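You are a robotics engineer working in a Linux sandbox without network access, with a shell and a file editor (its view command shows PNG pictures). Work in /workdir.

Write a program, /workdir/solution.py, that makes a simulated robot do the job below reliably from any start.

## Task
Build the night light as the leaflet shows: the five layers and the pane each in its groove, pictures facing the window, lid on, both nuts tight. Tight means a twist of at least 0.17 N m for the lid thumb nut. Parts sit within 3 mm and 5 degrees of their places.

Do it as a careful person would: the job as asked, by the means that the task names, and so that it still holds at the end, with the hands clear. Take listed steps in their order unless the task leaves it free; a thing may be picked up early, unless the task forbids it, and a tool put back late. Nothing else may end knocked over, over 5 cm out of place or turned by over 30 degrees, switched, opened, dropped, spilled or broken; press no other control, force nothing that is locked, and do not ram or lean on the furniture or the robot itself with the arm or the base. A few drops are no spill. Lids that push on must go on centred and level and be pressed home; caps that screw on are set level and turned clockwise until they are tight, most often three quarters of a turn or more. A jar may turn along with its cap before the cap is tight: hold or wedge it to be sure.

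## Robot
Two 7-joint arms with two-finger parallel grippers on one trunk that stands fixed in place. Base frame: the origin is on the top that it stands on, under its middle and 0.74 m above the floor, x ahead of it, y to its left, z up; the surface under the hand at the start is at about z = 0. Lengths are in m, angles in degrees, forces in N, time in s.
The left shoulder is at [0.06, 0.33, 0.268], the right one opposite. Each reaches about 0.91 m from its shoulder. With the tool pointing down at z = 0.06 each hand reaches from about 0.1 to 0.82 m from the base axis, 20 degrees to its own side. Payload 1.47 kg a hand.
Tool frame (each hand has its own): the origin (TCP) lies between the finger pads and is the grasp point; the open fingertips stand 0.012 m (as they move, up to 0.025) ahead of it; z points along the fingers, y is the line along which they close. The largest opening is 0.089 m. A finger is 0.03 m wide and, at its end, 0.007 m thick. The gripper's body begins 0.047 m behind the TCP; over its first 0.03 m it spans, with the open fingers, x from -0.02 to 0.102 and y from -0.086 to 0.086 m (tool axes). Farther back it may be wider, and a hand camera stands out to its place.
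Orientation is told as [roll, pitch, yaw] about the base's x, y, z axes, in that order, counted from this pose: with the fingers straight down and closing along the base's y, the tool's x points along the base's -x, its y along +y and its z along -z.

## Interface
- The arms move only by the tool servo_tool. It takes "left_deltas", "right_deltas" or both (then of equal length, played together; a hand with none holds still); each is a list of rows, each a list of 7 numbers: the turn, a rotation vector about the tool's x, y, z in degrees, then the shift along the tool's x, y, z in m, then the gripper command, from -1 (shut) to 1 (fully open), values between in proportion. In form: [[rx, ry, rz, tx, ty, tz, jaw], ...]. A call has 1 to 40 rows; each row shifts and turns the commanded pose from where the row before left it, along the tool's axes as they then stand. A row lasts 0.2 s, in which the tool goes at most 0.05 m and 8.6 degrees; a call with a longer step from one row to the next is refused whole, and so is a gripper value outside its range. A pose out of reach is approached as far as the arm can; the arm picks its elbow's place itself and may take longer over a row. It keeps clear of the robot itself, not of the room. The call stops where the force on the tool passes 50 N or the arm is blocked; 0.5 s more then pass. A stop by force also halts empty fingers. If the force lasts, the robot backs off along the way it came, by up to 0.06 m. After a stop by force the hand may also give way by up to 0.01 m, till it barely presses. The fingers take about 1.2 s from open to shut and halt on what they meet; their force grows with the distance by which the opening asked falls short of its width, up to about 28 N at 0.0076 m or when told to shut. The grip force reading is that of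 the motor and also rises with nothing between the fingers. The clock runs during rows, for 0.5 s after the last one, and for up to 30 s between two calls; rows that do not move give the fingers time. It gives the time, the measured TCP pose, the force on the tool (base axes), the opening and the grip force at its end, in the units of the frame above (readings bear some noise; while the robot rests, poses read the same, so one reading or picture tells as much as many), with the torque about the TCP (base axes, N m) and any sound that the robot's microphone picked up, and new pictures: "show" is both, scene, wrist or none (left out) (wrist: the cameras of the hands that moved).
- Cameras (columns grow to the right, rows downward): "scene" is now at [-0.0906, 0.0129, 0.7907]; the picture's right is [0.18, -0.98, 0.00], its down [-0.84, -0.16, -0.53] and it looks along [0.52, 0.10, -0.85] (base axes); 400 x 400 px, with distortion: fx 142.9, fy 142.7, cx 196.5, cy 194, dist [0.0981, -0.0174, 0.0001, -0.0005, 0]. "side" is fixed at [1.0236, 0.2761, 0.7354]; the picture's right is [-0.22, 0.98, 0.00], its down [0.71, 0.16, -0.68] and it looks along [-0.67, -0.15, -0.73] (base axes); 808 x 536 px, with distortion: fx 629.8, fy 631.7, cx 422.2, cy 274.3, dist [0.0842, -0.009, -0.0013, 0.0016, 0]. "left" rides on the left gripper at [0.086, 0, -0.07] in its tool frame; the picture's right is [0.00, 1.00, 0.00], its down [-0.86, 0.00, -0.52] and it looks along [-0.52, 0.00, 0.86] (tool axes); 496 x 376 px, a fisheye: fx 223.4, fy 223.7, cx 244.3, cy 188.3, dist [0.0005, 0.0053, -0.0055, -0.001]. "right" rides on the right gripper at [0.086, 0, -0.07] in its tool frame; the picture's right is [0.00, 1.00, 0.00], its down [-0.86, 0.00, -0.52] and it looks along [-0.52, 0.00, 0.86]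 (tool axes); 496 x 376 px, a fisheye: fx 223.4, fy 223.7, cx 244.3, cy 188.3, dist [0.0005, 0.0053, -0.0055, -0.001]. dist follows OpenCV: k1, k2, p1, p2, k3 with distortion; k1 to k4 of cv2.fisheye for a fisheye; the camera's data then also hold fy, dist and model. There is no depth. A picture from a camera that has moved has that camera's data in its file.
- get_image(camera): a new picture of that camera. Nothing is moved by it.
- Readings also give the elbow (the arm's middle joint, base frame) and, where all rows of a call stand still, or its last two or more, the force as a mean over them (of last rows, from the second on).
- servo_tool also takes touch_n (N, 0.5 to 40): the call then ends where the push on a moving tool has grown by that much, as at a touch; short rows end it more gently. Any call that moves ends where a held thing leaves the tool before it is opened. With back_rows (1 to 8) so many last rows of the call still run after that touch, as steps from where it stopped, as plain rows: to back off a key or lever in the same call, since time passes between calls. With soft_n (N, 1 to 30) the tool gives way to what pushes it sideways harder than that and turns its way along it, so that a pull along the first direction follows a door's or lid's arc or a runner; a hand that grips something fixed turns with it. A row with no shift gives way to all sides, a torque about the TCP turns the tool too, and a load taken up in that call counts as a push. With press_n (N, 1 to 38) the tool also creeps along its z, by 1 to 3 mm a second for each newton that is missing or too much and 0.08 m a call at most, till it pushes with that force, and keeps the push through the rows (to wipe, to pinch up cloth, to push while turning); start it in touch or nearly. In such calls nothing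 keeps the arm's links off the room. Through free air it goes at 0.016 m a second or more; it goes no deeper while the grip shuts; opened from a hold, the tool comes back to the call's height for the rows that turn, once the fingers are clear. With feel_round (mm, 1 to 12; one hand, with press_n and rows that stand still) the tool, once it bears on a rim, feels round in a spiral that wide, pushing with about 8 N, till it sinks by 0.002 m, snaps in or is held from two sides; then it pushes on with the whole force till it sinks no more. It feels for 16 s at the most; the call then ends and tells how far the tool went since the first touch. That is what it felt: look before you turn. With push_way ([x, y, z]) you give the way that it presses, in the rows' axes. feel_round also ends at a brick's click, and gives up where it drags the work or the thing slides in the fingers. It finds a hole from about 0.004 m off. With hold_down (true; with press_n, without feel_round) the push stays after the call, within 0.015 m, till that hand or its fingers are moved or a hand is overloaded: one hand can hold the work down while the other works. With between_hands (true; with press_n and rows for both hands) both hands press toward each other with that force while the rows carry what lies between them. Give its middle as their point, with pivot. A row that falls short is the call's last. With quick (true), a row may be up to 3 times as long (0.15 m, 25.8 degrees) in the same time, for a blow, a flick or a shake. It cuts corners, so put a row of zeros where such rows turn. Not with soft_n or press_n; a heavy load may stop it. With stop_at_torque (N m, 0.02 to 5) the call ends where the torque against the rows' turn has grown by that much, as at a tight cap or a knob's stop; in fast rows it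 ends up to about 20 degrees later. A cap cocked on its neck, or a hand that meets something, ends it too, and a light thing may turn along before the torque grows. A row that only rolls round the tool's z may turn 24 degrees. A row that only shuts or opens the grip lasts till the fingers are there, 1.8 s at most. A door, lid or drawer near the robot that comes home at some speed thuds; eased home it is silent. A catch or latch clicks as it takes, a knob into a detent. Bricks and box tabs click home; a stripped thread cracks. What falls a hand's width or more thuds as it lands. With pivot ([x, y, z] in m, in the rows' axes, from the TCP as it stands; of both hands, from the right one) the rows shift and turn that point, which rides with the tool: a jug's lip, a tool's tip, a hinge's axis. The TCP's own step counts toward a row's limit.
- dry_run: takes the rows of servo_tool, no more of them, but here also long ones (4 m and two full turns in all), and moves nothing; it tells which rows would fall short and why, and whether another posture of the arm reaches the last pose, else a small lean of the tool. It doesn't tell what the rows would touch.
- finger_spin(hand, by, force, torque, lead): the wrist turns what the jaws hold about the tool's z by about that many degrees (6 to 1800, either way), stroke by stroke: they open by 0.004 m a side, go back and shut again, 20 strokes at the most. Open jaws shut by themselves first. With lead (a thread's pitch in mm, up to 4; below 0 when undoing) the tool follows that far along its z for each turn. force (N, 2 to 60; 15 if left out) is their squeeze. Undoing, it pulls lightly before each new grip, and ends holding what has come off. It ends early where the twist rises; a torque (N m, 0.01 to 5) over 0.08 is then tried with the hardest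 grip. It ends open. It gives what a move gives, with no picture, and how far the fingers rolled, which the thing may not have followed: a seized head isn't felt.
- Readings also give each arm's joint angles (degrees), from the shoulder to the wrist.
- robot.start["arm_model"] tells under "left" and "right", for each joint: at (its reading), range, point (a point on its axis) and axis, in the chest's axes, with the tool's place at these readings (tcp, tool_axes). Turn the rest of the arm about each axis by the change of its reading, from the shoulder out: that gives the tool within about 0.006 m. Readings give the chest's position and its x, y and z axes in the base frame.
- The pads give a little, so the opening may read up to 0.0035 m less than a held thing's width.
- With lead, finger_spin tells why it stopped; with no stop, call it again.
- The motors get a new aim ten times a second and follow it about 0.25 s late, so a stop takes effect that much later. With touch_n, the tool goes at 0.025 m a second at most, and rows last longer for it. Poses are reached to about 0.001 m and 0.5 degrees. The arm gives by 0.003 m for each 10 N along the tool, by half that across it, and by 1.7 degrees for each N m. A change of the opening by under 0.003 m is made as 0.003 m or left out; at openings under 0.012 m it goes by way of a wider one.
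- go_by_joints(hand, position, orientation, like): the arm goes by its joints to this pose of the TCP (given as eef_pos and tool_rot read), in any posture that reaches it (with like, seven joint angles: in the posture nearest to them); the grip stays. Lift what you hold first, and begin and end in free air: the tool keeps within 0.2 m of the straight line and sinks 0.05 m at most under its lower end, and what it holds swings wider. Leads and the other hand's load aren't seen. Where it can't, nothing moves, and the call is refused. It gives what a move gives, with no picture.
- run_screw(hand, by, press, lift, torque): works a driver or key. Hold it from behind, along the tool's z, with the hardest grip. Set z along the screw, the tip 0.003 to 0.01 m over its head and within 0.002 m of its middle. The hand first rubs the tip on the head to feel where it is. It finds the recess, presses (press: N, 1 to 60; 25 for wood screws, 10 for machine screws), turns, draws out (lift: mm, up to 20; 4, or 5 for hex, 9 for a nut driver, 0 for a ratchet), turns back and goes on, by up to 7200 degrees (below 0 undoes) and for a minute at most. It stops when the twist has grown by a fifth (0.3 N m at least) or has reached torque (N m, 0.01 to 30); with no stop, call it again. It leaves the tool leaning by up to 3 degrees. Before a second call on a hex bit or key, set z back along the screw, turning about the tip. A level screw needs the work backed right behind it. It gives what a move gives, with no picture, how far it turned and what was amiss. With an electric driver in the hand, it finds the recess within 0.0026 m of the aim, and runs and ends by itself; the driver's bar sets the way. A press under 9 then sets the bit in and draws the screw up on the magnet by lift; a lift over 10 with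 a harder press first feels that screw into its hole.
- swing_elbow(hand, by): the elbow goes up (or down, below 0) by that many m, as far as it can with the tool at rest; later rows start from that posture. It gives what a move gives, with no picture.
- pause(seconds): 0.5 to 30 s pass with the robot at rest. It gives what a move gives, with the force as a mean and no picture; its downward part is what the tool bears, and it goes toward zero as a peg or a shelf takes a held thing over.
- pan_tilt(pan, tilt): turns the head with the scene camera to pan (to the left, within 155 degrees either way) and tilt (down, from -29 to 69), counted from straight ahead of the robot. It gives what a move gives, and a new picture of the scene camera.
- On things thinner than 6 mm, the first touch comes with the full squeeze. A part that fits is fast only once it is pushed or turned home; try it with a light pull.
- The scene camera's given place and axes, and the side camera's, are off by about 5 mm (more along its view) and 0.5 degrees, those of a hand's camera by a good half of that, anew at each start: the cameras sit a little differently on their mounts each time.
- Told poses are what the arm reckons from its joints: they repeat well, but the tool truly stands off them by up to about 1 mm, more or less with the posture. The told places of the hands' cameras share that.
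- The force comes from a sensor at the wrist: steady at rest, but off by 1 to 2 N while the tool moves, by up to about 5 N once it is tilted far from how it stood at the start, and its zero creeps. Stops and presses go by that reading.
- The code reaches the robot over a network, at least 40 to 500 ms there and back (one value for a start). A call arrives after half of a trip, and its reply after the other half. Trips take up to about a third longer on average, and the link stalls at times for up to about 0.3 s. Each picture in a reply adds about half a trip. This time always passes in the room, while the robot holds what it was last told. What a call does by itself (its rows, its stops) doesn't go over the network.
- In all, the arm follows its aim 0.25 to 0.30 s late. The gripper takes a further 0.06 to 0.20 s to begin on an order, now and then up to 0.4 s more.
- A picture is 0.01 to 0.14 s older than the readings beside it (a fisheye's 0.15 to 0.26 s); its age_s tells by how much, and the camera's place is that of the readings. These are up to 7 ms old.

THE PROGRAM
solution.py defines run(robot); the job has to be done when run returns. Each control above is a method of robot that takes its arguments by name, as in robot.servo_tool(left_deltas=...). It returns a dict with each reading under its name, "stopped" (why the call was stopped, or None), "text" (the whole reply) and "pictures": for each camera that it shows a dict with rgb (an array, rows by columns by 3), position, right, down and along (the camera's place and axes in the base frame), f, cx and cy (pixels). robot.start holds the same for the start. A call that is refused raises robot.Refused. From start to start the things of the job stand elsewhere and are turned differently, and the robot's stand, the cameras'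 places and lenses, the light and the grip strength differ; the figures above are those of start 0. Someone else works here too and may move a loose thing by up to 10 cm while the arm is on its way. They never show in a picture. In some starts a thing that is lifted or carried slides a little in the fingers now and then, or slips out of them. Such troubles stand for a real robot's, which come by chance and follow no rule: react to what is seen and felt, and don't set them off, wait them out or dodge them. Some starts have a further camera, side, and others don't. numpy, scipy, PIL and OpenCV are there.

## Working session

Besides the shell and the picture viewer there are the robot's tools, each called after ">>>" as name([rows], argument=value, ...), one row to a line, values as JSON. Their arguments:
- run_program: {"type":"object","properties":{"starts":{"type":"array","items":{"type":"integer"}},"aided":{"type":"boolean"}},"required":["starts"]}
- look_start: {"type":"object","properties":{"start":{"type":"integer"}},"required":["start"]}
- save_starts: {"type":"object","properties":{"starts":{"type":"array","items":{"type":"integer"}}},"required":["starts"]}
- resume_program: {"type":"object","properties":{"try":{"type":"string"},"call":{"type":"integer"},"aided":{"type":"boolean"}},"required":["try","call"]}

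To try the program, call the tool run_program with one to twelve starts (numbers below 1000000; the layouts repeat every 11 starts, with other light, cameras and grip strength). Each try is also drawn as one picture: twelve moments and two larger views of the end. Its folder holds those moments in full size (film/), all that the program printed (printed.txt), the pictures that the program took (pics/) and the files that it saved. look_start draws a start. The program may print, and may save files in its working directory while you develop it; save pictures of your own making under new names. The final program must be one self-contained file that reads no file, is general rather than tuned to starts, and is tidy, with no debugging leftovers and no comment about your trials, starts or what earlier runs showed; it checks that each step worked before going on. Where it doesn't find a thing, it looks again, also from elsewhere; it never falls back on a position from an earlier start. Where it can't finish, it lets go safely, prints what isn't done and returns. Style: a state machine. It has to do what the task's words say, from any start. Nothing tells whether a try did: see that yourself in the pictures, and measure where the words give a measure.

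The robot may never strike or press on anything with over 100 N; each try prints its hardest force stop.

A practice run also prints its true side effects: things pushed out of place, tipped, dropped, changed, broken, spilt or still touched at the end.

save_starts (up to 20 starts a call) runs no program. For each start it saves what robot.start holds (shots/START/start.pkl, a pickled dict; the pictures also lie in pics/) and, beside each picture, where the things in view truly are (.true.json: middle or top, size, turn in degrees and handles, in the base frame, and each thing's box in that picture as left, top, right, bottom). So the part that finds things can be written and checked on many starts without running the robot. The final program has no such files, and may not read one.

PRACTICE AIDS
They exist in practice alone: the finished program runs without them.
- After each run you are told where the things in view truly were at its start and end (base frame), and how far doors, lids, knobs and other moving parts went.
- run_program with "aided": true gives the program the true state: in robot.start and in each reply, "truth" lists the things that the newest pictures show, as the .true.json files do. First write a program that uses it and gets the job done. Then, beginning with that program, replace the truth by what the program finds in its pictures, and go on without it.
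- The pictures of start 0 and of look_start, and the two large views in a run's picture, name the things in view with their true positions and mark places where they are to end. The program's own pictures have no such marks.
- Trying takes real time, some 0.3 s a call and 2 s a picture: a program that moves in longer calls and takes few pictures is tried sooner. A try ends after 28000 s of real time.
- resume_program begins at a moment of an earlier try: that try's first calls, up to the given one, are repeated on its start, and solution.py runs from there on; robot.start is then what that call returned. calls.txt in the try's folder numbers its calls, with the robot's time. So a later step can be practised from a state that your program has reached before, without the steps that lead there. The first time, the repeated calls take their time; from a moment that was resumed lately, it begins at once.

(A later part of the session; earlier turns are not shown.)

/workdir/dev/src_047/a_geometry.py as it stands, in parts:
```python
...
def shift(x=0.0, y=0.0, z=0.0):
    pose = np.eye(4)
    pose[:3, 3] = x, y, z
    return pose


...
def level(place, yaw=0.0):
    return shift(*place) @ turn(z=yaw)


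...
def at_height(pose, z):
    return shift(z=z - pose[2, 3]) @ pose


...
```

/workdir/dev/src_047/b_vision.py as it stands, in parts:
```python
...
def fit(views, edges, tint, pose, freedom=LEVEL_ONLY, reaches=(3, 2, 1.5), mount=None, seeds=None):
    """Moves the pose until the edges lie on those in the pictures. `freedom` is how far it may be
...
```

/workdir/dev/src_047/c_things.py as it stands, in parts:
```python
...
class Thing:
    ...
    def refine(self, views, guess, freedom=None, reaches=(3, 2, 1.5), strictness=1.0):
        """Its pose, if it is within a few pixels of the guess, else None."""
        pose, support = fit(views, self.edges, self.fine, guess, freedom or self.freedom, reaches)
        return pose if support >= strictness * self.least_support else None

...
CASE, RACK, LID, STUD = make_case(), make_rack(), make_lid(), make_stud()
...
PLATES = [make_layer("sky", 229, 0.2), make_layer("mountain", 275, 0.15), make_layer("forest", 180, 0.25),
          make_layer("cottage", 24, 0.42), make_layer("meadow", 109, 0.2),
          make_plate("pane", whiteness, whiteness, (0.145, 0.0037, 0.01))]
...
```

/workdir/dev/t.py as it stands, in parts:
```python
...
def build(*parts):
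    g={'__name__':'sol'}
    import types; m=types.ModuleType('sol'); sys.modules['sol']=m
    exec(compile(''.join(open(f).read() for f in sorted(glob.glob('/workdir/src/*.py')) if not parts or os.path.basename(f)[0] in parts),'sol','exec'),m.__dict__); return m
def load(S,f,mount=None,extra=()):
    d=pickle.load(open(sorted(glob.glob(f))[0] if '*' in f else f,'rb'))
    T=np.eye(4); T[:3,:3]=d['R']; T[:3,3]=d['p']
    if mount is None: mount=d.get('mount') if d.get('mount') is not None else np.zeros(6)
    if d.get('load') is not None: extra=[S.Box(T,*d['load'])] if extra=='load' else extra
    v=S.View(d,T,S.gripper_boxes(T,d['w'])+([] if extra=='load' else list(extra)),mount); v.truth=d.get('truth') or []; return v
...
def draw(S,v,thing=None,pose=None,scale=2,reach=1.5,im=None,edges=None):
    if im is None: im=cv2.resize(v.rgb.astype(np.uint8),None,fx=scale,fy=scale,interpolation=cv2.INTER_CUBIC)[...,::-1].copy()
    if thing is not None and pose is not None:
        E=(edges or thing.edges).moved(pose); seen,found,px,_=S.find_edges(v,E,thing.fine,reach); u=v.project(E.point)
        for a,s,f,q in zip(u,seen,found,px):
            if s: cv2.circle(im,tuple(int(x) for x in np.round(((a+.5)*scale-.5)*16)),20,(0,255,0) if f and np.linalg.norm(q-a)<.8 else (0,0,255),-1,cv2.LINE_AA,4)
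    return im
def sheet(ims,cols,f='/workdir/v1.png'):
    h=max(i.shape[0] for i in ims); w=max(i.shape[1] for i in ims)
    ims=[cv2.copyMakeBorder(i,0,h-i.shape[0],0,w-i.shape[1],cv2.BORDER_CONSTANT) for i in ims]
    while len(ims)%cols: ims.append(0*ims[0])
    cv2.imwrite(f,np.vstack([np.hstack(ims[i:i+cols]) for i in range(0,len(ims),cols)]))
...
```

>>> run_program(starts=[120,121,122,123,124,125,126,127,128,129,130,131], aided=true)

```text
start 120: the program ran to its end; ended at 210 s after 120 calls; force stops 0; side effects: none; picture: runs/060_start120/film.png
truly, at the start (base frame, m): night light case middle [0.432, 0.175, 0.066], turned -179.0 degrees; sky layer middle [0.67, 0.134, 0.054], turned -180.0 degrees; mountain layer middle [0.67, 0.02, 0.054], turned -180.0 degrees; forest layer middle [0.67, 0.21, 0.054], turned -180.0 degrees; cottage layer middle [0.67, 0.058, 0.054], turned -180.0 degrees; meadow layer middle [0.67, 0.172, 0.054], turned -180.0 degrees; night light pane middle [0.67, 0.096, 0.054], turned -180.0 degrees; lamp lid middle [0.185, 0.081, 0.03], turned 168.0 degrees; lid thumb nut middle [0.247, 0.18, 0.013], turned 78.0 degrees; lid thumb nut middle [0.169, 0.197, 0.013], turned 78.0 degrees; night light leaflet middle [0.495, -0.138, 0.133], turned 173.0 degrees; lamp lid board middle [0.195, 0.125, 0.008], turned 168.0 degrees
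truly, at the end (base frame, m): night light case middle [0.432, 0.175, 0.066], turned -179.0 degrees; sky layer middle [0.432, 0.137, 0.062], turned -179.0 degrees; mountain layer middle [0.432, 0.152, 0.062], turned -178.0 degrees; forest layer middle [0.443, 0.167, 0.124], turned -180.0 degrees; cottage layer middle [0.67, 0.058, 0.054], turned 180.0 degrees; meadow layer middle [0.67, 0.172, 0.054], turned 180.0 degrees; night light pane middle [0.67, 0.096, 0.054], turned 180.0 degrees; lamp lid middle [0.185, 0.081, 0.03], turned 168.0 degrees; lid thumb nut middle [0.247, 0.18, 0.013], turned 78.0 degrees; lid thumb nut middle [0.169, 0.197, 0.013], turned 78.0 degrees; night light leaflet middle [0.495, -0.138, 0.133], turned 173.0 degrees; layer rack middle [0.67, 0.115, 0.008], turned 180.0 degrees; lamp lid board middle [0.195, 0.125, 0.008], turned 168.0 degrees
DROP forest layer 13 13 (array([ 10.,  -8., 124.]), -1, 40) call 117

start 121: the program ran to its end; ended at 257 s after 148 calls; force stops 0; side effects: none; picture: runs/060_start121/film.png
truly, at the start (base frame, m): night light case middle [0.457, 0.146, 0.066], turned 177.0 degrees; sky layer middle [0.67, 0.134, 0.054], turned 180.0 degrees; mountain layer middle [0.67, 0.02, 0.054], turned -180.0 degrees; forest layer middle [0.67, 0.21, 0.054], turned 180.0 degrees; cottage layer middle [0.67, 0.058, 0.054], turned 180.0 degrees; meadow layer middle [0.67, 0.172, 0.054], turned 180.0 degrees; night light pane middle [0.67, 0.096, 0.054], turned 180.0 degrees; lamp lid middle [0.184, 0.079, 0.03], turned 167.0 degrees; lid thumb nut middle [0.247, 0.178, 0.013], turned 77.0 degrees; lid thumb nut middle [0.168, 0.195, 0.013], turned 77.0 degrees; night light leaflet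 middle [0.458, -0.155, 0.133], turned 172.0 degrees; lamp lid board middle [0.193, 0.123, 0.008], turned 167.0 degrees; layer rack middle [0.67, 0.115, 0.008], turned 180.0 degrees
truly, at the end (base frame, m): night light case middle [0.457, 0.146, 0.066], turned 177.0 degrees; sky layer middle [0.455, 0.108, 0.062], turned 177.0 degrees; mountain layer middle [0.455, 0.124, 0.062], turned 177.0 degrees; forest layer middle [0.457, 0.139, 0.062], turned 177.0 degrees; cottage layer middle [0.435, 0.16, 0.085], turned 90.0 degrees; meadow layer middle [0.67, 0.172, 0.054], turned 180.0 degrees; night light pane middle [0.67, 0.096, 0.054], turned 180.0 degrees; lamp lid middle [0.184, 0.079, 0.03], turned 167.0 degrees; lid thumb nut middle [0.247, 0.178, 0.013], turned 77.0 degrees; lid thumb nut middle [0.168, 0.195, 0.013], turned 77.0 degrees; layer rack middle [0.67, 0.115, 0.008], turned 180.0 degrees; night light leaflet middle [0.458, -0.155, 0.133], turned 172.0 degrees; lamp lid board middle [0.193, 0.123, 0.008], turned 167.0 degrees
DROP cottage layer 12 12 (array([-22.,  12.,  85.]), -87, 90) call 145

start 122: the program ran to its end; ended at 88 s after 66 calls; force stops 0; side effects: none; picture: runs/060_start122/film.png
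truly, at the start (base frame, m): night light case middle [0.439, 0.173, 0.066], turned -179.0 degrees; sky layer middle [0.665, 0.138, 0.054], turned -179.0 degrees; mountain layer middle [0.667, 0.024, 0.054], turned -179.0 degrees; forest layer middle [0.664, 0.214, 0.054], turned -179.0 degrees; cottage layer middle [0.666, 0.062, 0.054], turned -179.0 degrees; meadow layer middle [0.664, 0.176, 0.054], turned -179.0 degrees; night light pane middle [0.666, 0.1, 0.054], turned -179.0 degrees; lamp lid middle [0.222, 0.099, 0.03], turned -179.0 degrees; lid thumb nut middle [0.261, 0.209, 0.013], turned 91.0 degrees; lid thumb nut middle [0.181, 0.208, 0.013], turned 91.0 degrees; night light leaflet middle [0.32, -0.144, 0.133], turned 171.0 degrees; lamp lid board middle [0.221, 0.144, 0.008], turned -179.0 degrees; layer rack middle [0.665, 0.119, 0.008], turned -179.0 degrees
truly, at the end (base frame, m): night light case middle [0.439, 0.173, 0.066], turned -179.0 degrees; sky layer middle [0.423, 0.127, 0.085], turned 91.0 degrees; mountain layer middle [0.667, 0.024, 0.054], turned -179.0 degrees; forest layer middle [0.664, 0.214, 0.054], turned -179.0 degrees; cottage layer middle [0.666, 0.062, 0.054], turned -179.0 degrees; meadow layer middle [0.664, 0.176, 0.054], turned -179.0 degrees; night light pane middle [0.666, 0.1, 0.054], turned -179.0 degrees; lamp lid middle [0.222, 0.099, 0.03], turned -179.0 degrees; lid thumb nut middle [0.261, 0.209, 0.013], turned 91.0 degrees; lid thumb nut middle [0.181, 0.208, 0.013], turned 91.0 degrees; night light leaflet middle [0.32, -0.144, 0.133], turned 171.0 degrees; lamp lid board middle [0.221, 0.144, 0.008], turned -179.0 degrees; layer rack middle [0.665, 0.119, 0.008], turned -179.0 degrees
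DROP sky layer 10 12 (array([-17., -46.,  85.]), -90, 90) call 63

start 123: the program ran to its end; ended at 196 s after 122 calls; force stops 0; side effects: none; picture: runs/060_start123/film.png
truly, at the start (base frame, m): night light case middle [0.456, 0.124, 0.066], turned 165.0 degrees; sky layer middle [0.67, 0.134, 0.054], turned -180.0 degrees; mountain layer middle [0.67, 0.02, 0.054], turned -180.0 degrees; forest layer middle [0.67, 0.21, 0.054], turned -180.0 degrees; cottage layer middle [0.67, 0.058, 0.054], turned -180.0 degrees; meadow layer middle [0.67, 0.172, 0.054], turned -180.0 degrees; night light pane middle [0.67, 0.096, 0.054], turned -180.0 degrees; lamp lid middle [0.166, 0.101, 0.03], turned 169.0 degrees; lid thumb nut middle [0.226, 0.201, 0.013], turned 79.0 degrees; lid thumb nut middle [0.148, 0.217, 0.013], turned 79.0 degrees; night light leaflet middle [0.355, -0.159, 0.133], turned 167.0 degrees; lamp lid board middle [0.175, 0.145, 0.008], turned 169.0 degrees; layer rack middle [0.67, 0.115, 0.008], turned -180.0 degrees
truly, at the end (base frame, m): night light case middle [0.456, 0.124, 0.066], turned 165.0 degrees; sky layer middle [0.446, 0.088, 0.062], turned 165.0 degrees; mountain layer middle [0.45, 0.102, 0.062], turned 165.0 degrees; forest layer middle [0.457, 0.166, 0.038], turned 83.0 degrees; cottage layer middle [0.67, 0.058, 0.054], turned 180.0 degrees; meadow layer middle [0.67, 0.172, 0.054], turned 180.0 degrees; night light pane middle [0.67, 0.096, 0.054], turned 180.0 degrees; lamp lid middle [0.166, 0.101, 0.03], turned 169.0 degrees; lid thumb nut middle [0.226, 0.201, 0.013], turned 79.0 degrees; lid thumb nut middle [0.148, 0.217, 0.013], turned 79.0 degrees; layer rack middle [0.67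, 0.115, 0.008], turned 180.0 degrees; night light leaflet middle [0.355, -0.159, 0.133], turned 167.0 degrees; lamp lid board middle [0.175, 0.145, 0.008], turned 169.0 degrees
DROP forest layer 9 12 (array([-11.,  40.,  38.]), -82, 90) call 119

start 124: the program ran to its end; ended at 100 s after 63 calls; force stops 0; side effects: none; picture: runs/060_start124/film.png
truly, at the start (base frame, m): night light case middle [0.462, 0.128, 0.066], turned -162.0 degrees; sky layer middle [0.67, 0.138, 0.054], turned -179.0 degrees; mountain layer middle [0.672, 0.024, 0.054], turned -179.0 degrees; forest layer middle [0.668, 0.214, 0.054], turned -179.0 degrees; cottage layer middle [0.671, 0.062, 0.054], turned -179.0 degrees; meadow layer middle [0.669, 0.176, 0.054], turned -179.0 degrees; night light pane middle [0.671, 0.1, 0.054], turned -179.0 degrees; lamp lid middle [0.24, 0.124, 0.03], turned -174.0 degrees; lid thumb nut middle [0.268, 0.238, 0.013], turned 96.0 degrees; lid thumb nut middle [0.189, 0.229, 0.013], turned 96.0 degrees; night light leaflet middle [0.422, -0.154, 0.133], turned -175.0 degrees; lamp lid board middle [0.235, 0.169, 0.008], turned -174.0 degrees
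truly, at the end (base frame, m): night light case middle [0.462, 0.128, 0.066], turned -162.0 degrees; sky layer middle [0.484, 0.094, 0.127], turned -162.0 degrees; mountain layer middle [0.672, 0.024, 0.054], turned -179.0 degrees; forest layer middle [0.668, 0.214, 0.054], turned -179.0 degrees; cottage layer middle [0.671, 0.062, 0.054], turned -179.0 degrees; meadow layer middle [0.669, 0.176, 0.054], turned -179.0 degrees; night light pane middle [0.671, 0.1, 0.054], turned -179.0 degrees; lamp lid middle [0.24, 0.124, 0.03], turned -174.0 degrees; lid thumb nut middle [0.268, 0.238, 0.013], turned 96.0 degrees; lid thumb nut middle [0.189, 0.229, 0.013], turned 96.0 degrees; night light leaflet middle [0.422, -0.154, 0.133], turned -175.0 degrees; layer rack middle [0.67, 0.119, 0.008], turned -179.0 degrees; lamp lid board middle [0.235, 0.169, 0.008], turned -174.0 degrees
DROP sky layer 9 10 (array([ 11., -39., 127.]), 0, 41) call 60

start 125: the program ran to its end; ended at 74 s after 62 calls; force stops 0; side effects: none; picture: runs/060_start125/film.png
truly, at the start (base frame, m): night light case middle [0.453, 0.132, 0.066], turned 150.0 degrees; sky layer middle [0.67, 0.134, 0.054], turned -180.0 degrees; mountain layer middle [0.67, 0.02, 0.054], turned -180.0 degrees; forest layer middle [0.67, 0.21, 0.054], turned -180.0 degrees; cottage layer middle [0.67, 0.058, 0.054], turned -180.0 degrees; meadow layer middle [0.67, 0.172, 0.054], turned -180.0 degrees; night light pane middle [0.67, 0.096, 0.054], turned -180.0 degrees; lamp lid middle [0.206, 0.102, 0.03], turned -171.0 degrees; lid thumb nut middle [0.228, 0.217, 0.013], turned 99.0 degrees; lid thumb nut middle [0.149, 0.204, 0.013], turned 99.0 degrees; night light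 leaflet middle [0.423, -0.163, 0.133], turned -179.0 degrees; lamp lid board middle [0.199, 0.147, 0.008], turned -171.0 degrees; layer rack middle [0.67, 0.115, 0.008], turned -180.0 degrees
truly, at the end (base frame, m): night light case middle [0.453, 0.132, 0.066], turned 150.0 degrees; sky layer middle [0.663, 0.147, 0.062], turned -90.0 degrees; mountain layer middle [0.67, 0.02, 0.054], turned -180.0 degrees; forest layer middle [0.67, 0.213, 0.054], turned -180.0 degrees; cottage layer middle [0.67, 0.058, 0.054], turned -180.0 degrees; meadow layer middle [0.67, 0.172, 0.054], turned -180.0 degrees; night light pane middle [0.67, 0.093, 0.054], turned -180.0 degrees; lamp lid middle [0.206, 0.102, 0.03], turned -171.0 degrees; lid thumb nut middle [0.228, 0.217, 0.013], turned 99.0 degrees; lid thumb nut middle [0.149, 0.204, 0.013], turned 99.0 degrees; layer rack middle [0.67, 0.115, 0.008], turned -180.0 degrees; night light leaflet middle [0.423, -0.163, 0.133], turned -179.0 degrees
DROP sky layer 5 12 (array([174., 118.,  62.]), 120, 90) call 59

start 126: the program ran to its end; ended at 146 s after 110 calls; force stops 0; side effects: none; picture: runs/060_start126/film.png
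truly, at the start (base frame, m): night light case middle [0.449, 0.146, 0.066], turned -167.0 degrees; sky layer middle [0.67, 0.134, 0.054], turned 180.0 degrees; mountain layer middle [0.67, 0.02, 0.054], turned -180.0 degrees; forest layer middle [0.67, 0.21, 0.054], turned 180.0 degrees; cottage layer middle [0.67, 0.058, 0.054], turned 180.0 degrees; meadow layer middle [0.67, 0.172, 0.054], turned 180.0 degrees; night light pane middle [0.67, 0.096, 0.054], turned 180.0 degrees; lamp lid middle [0.18, 0.067, 0.03], turned 171.0 degrees; lid thumb nut middle [0.237, 0.17, 0.013], turned 81.0 degrees; lid thumb nut middle [0.157, 0.182, 0.013], turned 81.0 degrees; night light leaflet middle [0.495, -0.162, 0.133], turned 171.0 degrees; lamp lid board middle [0.187, 0.112, 0.008], turned 171.0 degrees
truly, at the end (base frame, m): night light case middle [0.449, 0.146, 0.066], turned -167.0 degrees; sky layer middle [0.458, 0.109, 0.062], turned -167.0 degrees; mountain layer middle [0.453, 0.123, 0.062], turned -167.0 degrees; forest layer middle [0.453, 0.137, 0.098], turned -176.0 degrees; cottage layer middle [0.67, 0.058, 0.054], turned 180.0 degrees; meadow layer middle [0.67, 0.172, 0.054], turned 180.0 degrees; night light pane middle [0.67, 0.096, 0.054], turned 180.0 degrees; lamp lid middle [0.18, 0.067, 0.03], turned 171.0 degrees; lid thumb nut middle [0.237, 0.17, 0.013], turned 81.0 degrees; lid thumb nut middle [0.157, 0.182, 0.013], turned 81.0 degrees; night light leaflet middle [0.495, -0.162, 0.133], turned 171.0 degrees; layer rack middle [0.67, 0.115, 0.008], turned 180.0 degrees; lamp lid board middle [0.187, 0.112, 0.008], turned 171.0 degrees
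DROP forest layer 10 12 (array([  1., -10.,  98.]), -9, 65) call 107

start 127: the program ran to its end; ended at 775 s after 427 calls; force stops 0; side effects: none; picture: runs/060_start127/film.png
truly, at the start (base frame, m): night light case middle [0.457, 0.167, 0.066], turned 176.0 degrees; sky layer middle [0.67, 0.134, 0.054], turned -180.0 degrees; mountain layer middle [0.67, 0.02, 0.054], turned -180.0 degrees; forest layer middle [0.67, 0.21, 0.054], turned -180.0 degrees; cottage layer middle [0.67, 0.058, 0.054], turned -180.0 degrees; meadow layer middle [0.67, 0.172, 0.054], turned -180.0 degrees; night light pane middle [0.67, 0.096, 0.054], turned -180.0 degrees; lamp lid middle [0.229, 0.093, 0.03], turned -165.0 degrees; lid thumb nut middle [0.24, 0.209, 0.013], turned 105.0 degrees; lid thumb nut middle [0.162, 0.189, 0.013], turned 105.0 degrees; night light leaflet middle [0.403, -0.158, 0.133], turned 179.0 degrees; lamp lid board middle [0.218, 0.136, 0.008], turned -165.0 degrees; layer rack middle [0.67, 0.115, 0.008], turned -180.0 degrees
truly, at the end (base frame, m): night light case middle [0.457, 0.167, 0.066], turned 176.0 degrees; sky layer middle [0.454, 0.13, 0.062], turned 176.0 degrees; mountain layer middle [0.455, 0.144, 0.062], turned 176.0 degrees; forest layer middle [0.67, 0.21, 0.054], turned -180.0 degrees; cottage layer middle [0.67, 0.058, 0.054], turned -180.0 degrees; meadow layer middle [0.67, 0.172, 0.054], turned -180.0 degrees; night light pane middle [0.67, 0.096, 0.054], turned -180.0 degrees; lamp lid middle [0.229, 0.093, 0.03], turned -165.0 degrees; lid thumb nut middle [0.24, 0.209, 0.013], turned 105.0 degrees; lid thumb nut middle [0.162, 0.189, 0.013], turned 105.0 degrees; night light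 leaflet middle [0.403, -0.158, 0.133], turned 179.0 degrees
mountain layer, CHECK: it isn't home in its groove
mountain layer, FIND: the left hand finds no mountain layer within its reach
mountain layer, FIND: the left hand finds no mountain layer within its reach
mountain layer, FIND: the left hand finds no mountain layer within its reach
mountain layer, FIND: the left hand finds no mountain layer within its reach
mountain layer, FIND: the left hand finds no mountain layer within its reach
mountain layer, FIND: the left hand finds no mountain layer within its reach
mountain layer, FIND: the left hand finds no mountain layer within its reach
mountain layer, FIND: the left hand finds no mountain layer within its reach
Not done: mountain layer, forest layer, cottage layer, meadow layer, pane, lid, first nut, second nut

start 128: the program ran to its end; ended at 343 s after 203 calls; force stops 0; side effects: none; picture: runs/060_start128/film.png
truly, at the start (base frame, m): night light case middle [0.435, 0.118, 0.066], turned 178.0 degrees; sky layer middle [0.67, 0.134, 0.054], turned 180.0 degrees; mountain layer middle [0.67, 0.02, 0.054], turned -180.0 degrees; forest layer middle [0.67, 0.21, 0.054], turned 180.0 degrees; cottage layer middle [0.67, 0.058, 0.054], turned 180.0 degrees; meadow layer middle [0.67, 0.172, 0.054], turned 180.0 degrees; night light pane middle [0.67, 0.096, 0.054], turned 180.0 degrees; lamp lid middle [0.182, 0.103, 0.03], turned 166.0 degrees; lid thumb nut middle [0.247, 0.201, 0.013], turned 76.0 degrees; lid thumb nut middle [0.169, 0.219, 0.013], turned 76.0 degrees; night light leaflet middle [0.407, -0.154, 0.133], turned -178.0 degrees; lamp lid board middle [0.193, 0.147, 0.008], turned 166.0 degrees; layer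 rack middle [0.67, 0.115, 0.008], turned 180.0 degrees
truly, at the end (base frame, m): night light case middle [0.435, 0.118, 0.066], turned 178.0 degrees; sky layer middle [0.434, 0.08, 0.062], turned 178.0 degrees; mountain layer middle [0.435, 0.096, 0.062], turned 178.0 degrees; forest layer middle [0.435, 0.11, 0.062], turned 178.0 degrees; cottage layer middle [0.436, 0.125, 0.062], turned 178.0 degrees; meadow layer middle [0.447, 0.139, 0.126], turned 164.0 degrees; night light pane middle [0.67, 0.096, 0.054], turned -180.0 degrees; lamp lid middle [0.182, 0.103, 0.03], turned 166.0 degrees; lid thumb nut middle [0.247, 0.201, 0.013], turned 76.0 degrees; lid thumb nut middle [0.169, 0.219, 0.013], turned 76.0 degrees; night light leaflet middle [0.407, -0.154, 0.133], turned -178.0 degrees; layer rack middle [0.67, 0.115, 0.008], turned -180.0 degrees; lamp lid board middle [0.193, 0.147, 0.008], turned 166.0 degrees
sky layer, PICK: it slipped out of the fingers
forest layer, PICK: it slipped out of the fingers
DROP meadow layer 10 12 (array([ 11.,  21., 126.]), -14, 47) call 200

start 129: the program ran to its end; ended at 300 s after 204 calls; force stops 0; side effects: none; picture: runs/060_start129/film.png
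truly, at the start (base frame, m): night light case middle [0.446, 0.155, 0.066], turned -167.0 degrees; sky layer middle [0.652, 0.13, 0.054], turned -176.0 degrees; mountain layer middle [0.661, 0.017, 0.054], turned -176.0 degrees; forest layer middle [0.646, 0.206, 0.054], turned -176.0 degrees; cottage layer middle [0.658, 0.055, 0.054], turned -176.0 degrees; meadow layer middle [0.649, 0.168, 0.054], turned -176.0 degrees; night light pane middle [0.655, 0.093, 0.054], turned -176.0 degrees; lamp lid middle [0.192, 0.085, 0.03], turned 168.0 degrees; lid thumb nut middle [0.255, 0.184, 0.013], turned 78.0 degrees; lid thumb nut middle [0.177, 0.201, 0.013], turned 78.0 degrees; night light leaflet middle [0.381, -0.151, 0.133], turned -179.0 degrees; lamp lid board middle [0.202, 0.129, 0.008], turned 168.0 degrees; layer rack middle [0.653, 0.112, 0.008], turned -176.0 degrees
truly, at the end (base frame, m): night light case middle [0.446, 0.155, 0.066], turned -167.0 degrees; sky layer middle [0.455, 0.119, 0.062], turned -167.0 degrees; mountain layer middle [0.451, 0.133, 0.062], turned -167.0 degrees; forest layer middle [0.448, 0.147, 0.062], turned -167.0 degrees; cottage layer middle [0.444, 0.162, 0.062], turned -167.0 degrees; meadow layer middle [0.442, 0.177, 0.062], turned -167.0 degrees; night light pane middle [0.82, 0.262, 0.002], turned 16.0 degrees; lamp lid middle [0.192, 0.085, 0.03], turned 168.0 degrees; lid thumb nut middle [0.255, 0.184, 0.013], turned 78.0 degrees; lid thumb nut middle [0.177, 0.201, 0.013], turned 78.0 degrees; layer rack middle [0.653, 0.111, 0.008], turned -176.0 degrees; night light leaflet middle [0.381, -0.151, 0.133], turned -179.0 degrees; lamp lid board middle [0.202, 0.129, 0.008], turned 168.0 degrees
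DROP pane 6 12 (array([388.,  17.,   2.]), -177, 90) call 201

start 130: the program ran to its end; ended at 278 s after 158 calls; force stops 0; side effects: none; picture: runs/060_start130/film.png
truly, at the start (base frame, m): night light case middle [0.451, 0.111, 0.066], turned 155.0 degrees; sky layer middle [0.67, 0.134, 0.054], turned -180.0 degrees; mountain layer middle [0.67, 0.02, 0.054], turned -180.0 degrees; forest layer middle [0.67, 0.21, 0.054], turned -180.0 degrees; cottage layer middle [0.67, 0.058, 0.054], turned -180.0 degrees; meadow layer middle [0.67, 0.172, 0.054], turned -180.0 degrees; night light pane middle [0.67, 0.096, 0.054], turned -180.0 degrees; lamp lid middle [0.183, 0.108, 0.03], turned 173.0 degrees; lid thumb nut middle [0.237, 0.212, 0.013], turned 83.0 degrees; lid thumb nut middle [0.158, 0.222, 0.013], turned 83.0 degrees; night light leaflet middle [0.307, -0.126, 0.133], turned 178.0 degrees; lamp lid board middle [0.189, 0.152, 0.008], turned 173.0 degrees; layer rack middle [0.67, 0.115, 0.008], turned -180.0 degrees
truly, at the end (base frame, m): night light case middle [0.451, 0.111, 0.066], turned 155.0 degrees; sky layer middle [0.435, 0.077, 0.062], turned 155.0 degrees; mountain layer middle [0.441, 0.091, 0.062], turned 155.0 degrees; forest layer middle [0.447, 0.104, 0.062], turned 155.0 degrees; cottage layer middle [0.625, 0.088, 0.064], turned 180.0 degrees; meadow layer middle [0.67, 0.172, 0.054], turned -180.0 degrees; night light pane middle [0.67, 0.099, 0.054], turned -180.0 degrees; lamp lid middle [0.183, 0.108, 0.03], turned 173.0 degrees; lid thumb nut middle [0.237, 0.212, 0.013], turned 83.0 degrees; lid thumb nut middle [0.158, 0.222, 0.013], turned 83.0 degrees; layer rack middle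 [0.67, 0.115, 0.008], turned -180.0 degrees; night light leaflet middle [0.307, -0.126, 0.133], turned 178.0 degrees
sky layer, PICK: it slipped out of the fingers
DROP cottage layer 3 12 (array([167.,  50.,  64.]), 25, 16) call 155

start 131: the program ran to its end; ended at 206 s after 146 calls; force stops 0; side effects: none; picture: runs/060_start131/film.png
truly, at the start (base frame, m): night light case middle [0.432, 0.175, 0.066], turned -179.0 degrees; sky layer middle [0.67, 0.134, 0.054], turned 180.0 degrees; mountain layer middle [0.67, 0.02, 0.054], turned -180.0 degrees; forest layer middle [0.67, 0.21, 0.054], turned 180.0 degrees; cottage layer middle [0.67, 0.058, 0.054], turned 180.0 degrees; meadow layer middle [0.67, 0.172, 0.054], turned 180.0 degrees; night light pane middle [0.67, 0.096, 0.054], turned 180.0 degrees; lamp lid middle [0.185, 0.081, 0.03], turned 168.0 degrees; lid thumb nut middle [0.248, 0.18, 0.013], turned 78.0 degrees; lid thumb nut middle [0.169, 0.197, 0.013], turned 78.0 degrees; night light leaflet middle [0.495, -0.138, 0.133], turned 173.0 degrees; lamp lid board middle [0.195, 0.125, 0.008], turned 168.0 degrees
truly, at the end (base frame, m): night light case middle [0.432, 0.175, 0.066], turned -179.0 degrees; sky layer middle [0.433, 0.137, 0.062], turned -179.0 degrees; mountain layer middle [0.432, 0.152, 0.062], turned -179.0 degrees; forest layer middle [0.433, 0.167, 0.062], turned -179.0 degrees; cottage layer middle [0.458, 0.041, 0.002], turned 85.0 degrees; meadow layer middle [0.67, 0.172, 0.054], turned 180.0 degrees; night light pane middle [0.67, 0.096, 0.054], turned 180.0 degrees; lamp lid middle [0.185, 0.081, 0.03], turned 168.0 degrees; lid thumb nut middle [0.248, 0.18, 0.013],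 turned 78.0 degrees; lid thumb nut middle [0.169, 0.197, 0.013], turned 78.0 degrees; layer rack middle [0.67, 0.115, 0.008], turned 180.0 degrees; night light leaflet middle [0.495, -0.138, 0.133], turned 173.0 degrees
DROP cottage layer 6 14 (array([  23., -134.,    2.]), -96, 90) call 143
```

```bash
cd /workdir; grep -A6 "mountain layer CHECK" runs/060_start127/log.txt | head -8 | cut -c1-150; n=$(grep -A3 "mountain layer CHECK" runs/060_start127/log.txt | grep look | head -1 | awk '{print $4}'); echo $n; cat > dev/a.py <<E
from t import *
S=build('a','b','c')
v=load(S,'/workdir/runs/060_start127/v%03d.pkl'%$n); case=S.level((0.457,0.167,0),-4.4); case=S.at_height(S.CASE.refine([v],case),0); seat=case@S.shift(0,-1.5*0.015,0.111)
P=S.PLATES[1]; p,s=S.fit([v],P.edges,P.fine,seat,(1e3,1e3,10,0,0,1e3),(5,3,2,1.5)); print(p[:3,3]*1000,s)
a=draw(S,v,scale=3); b=draw(S,v,P,p,scale=3)
sheet([a[:800,400:1100],b[:800,400:1100]],2)
E
cd dev; python a.py; cd ..; for f in runs/05[19]_*/log.txt runs/060_*/log.txt; do grep -A4 "layer CHECK\|pane CHECK" $f | grep "fit .*layer\|fit pane" | awk '{printf "%s ", $NF}'; echo $f | cut -c6-17; done
```

```text
 182.6 #121 mountain layer CHECK
 186.8 #125   look 24 left [410.1 147.9 195.6] y175.3 r[-0.1 -0.1]
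 186.8 #125     fit case [24] [457.2 167.1  -0.3] y-4.5 r[0. 0.] sup 0.62 
 186.8 #125     fit mountain layer [24] [455.2 145.  112.2] y-4.5 r[0. 0.] sup 0.64 
 186.8 #125 TROUBLE it isn't home in its groove -> FIND
 186.8 #125 mountain layer FIND
 188.7 #126     jaws 0.024 0.024 T -0.01
24
[455.25 145.   112.21] 0.6428571428571429
0.98 1.00 1.00 1.00 1.00 1.00 051_start52/
1.00 1.00 1.00 1.00 1.00 1.00 051_start53/
1.00 0.99 1.00 1.00 1.00 1.00 051_start54/
0.99 1.00 1.00 1.00 1.00 1.00 051_start55/
0.99 0.94 1.00 1.00 1.00 0.99 051_start56/
0.99 1.00 1.00 1.00 1.00 1.00 051_start57/
0.97 0.94 1.00 0.99 1.00 0.99 051_start59/
1.00 1.00 1.00 1.00 1.00 1.00 051_start60/
0.00 051_start61/
0.97 0.84 1.00 1.00 1.00 1.00 051_start62/
0.99 0.83 0.96 0.99 1.00 1.00 051_start63/
1.00 0.99 1.00 1.00 1.00 1.00 059_start64/
1.00 1.00 1.00 1.00 1.00 1.00 059_start65/
1.00 1.00 1.00 1.00 1.00 1.00 059_start66/
1.00 1.00 1.00 1.00 1.00 1.00 059_start67/
0.93 0.97 0.99 0.99 1.00 1.00 059_start68/
1.00 1.00 1.00 1.00 1.00 1.00 059_start69/
1.00 1.00 1.00 1.00 1.00 1.00 059_start70/
1.00 1.00 1.00 1.00 1.00 1.00 059_start71/
1.00 1.00 0.99 1.00 1.00 1.00 059_start73/
1.00 0.87 1.00 0.96 1.00 1.00 059_start74/
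1.00 0.99 1.00 1.00 1.00 1.00 059_start75/
1.00 1.00 060_start120
0.97 1.00 1.00 060_start121
060_start122
1.00 1.00 060_start123
060_start124
060_start125
0.99 1.00 060_start126
1.00 0.64 060_start127
1.00 1.00 1.00 060_start128
1.00 1.00 1.00 1.00 1.00 060_start129
1.00 1.00 1.00 060_start130
1.00 1.00 1.00 060_start131
```

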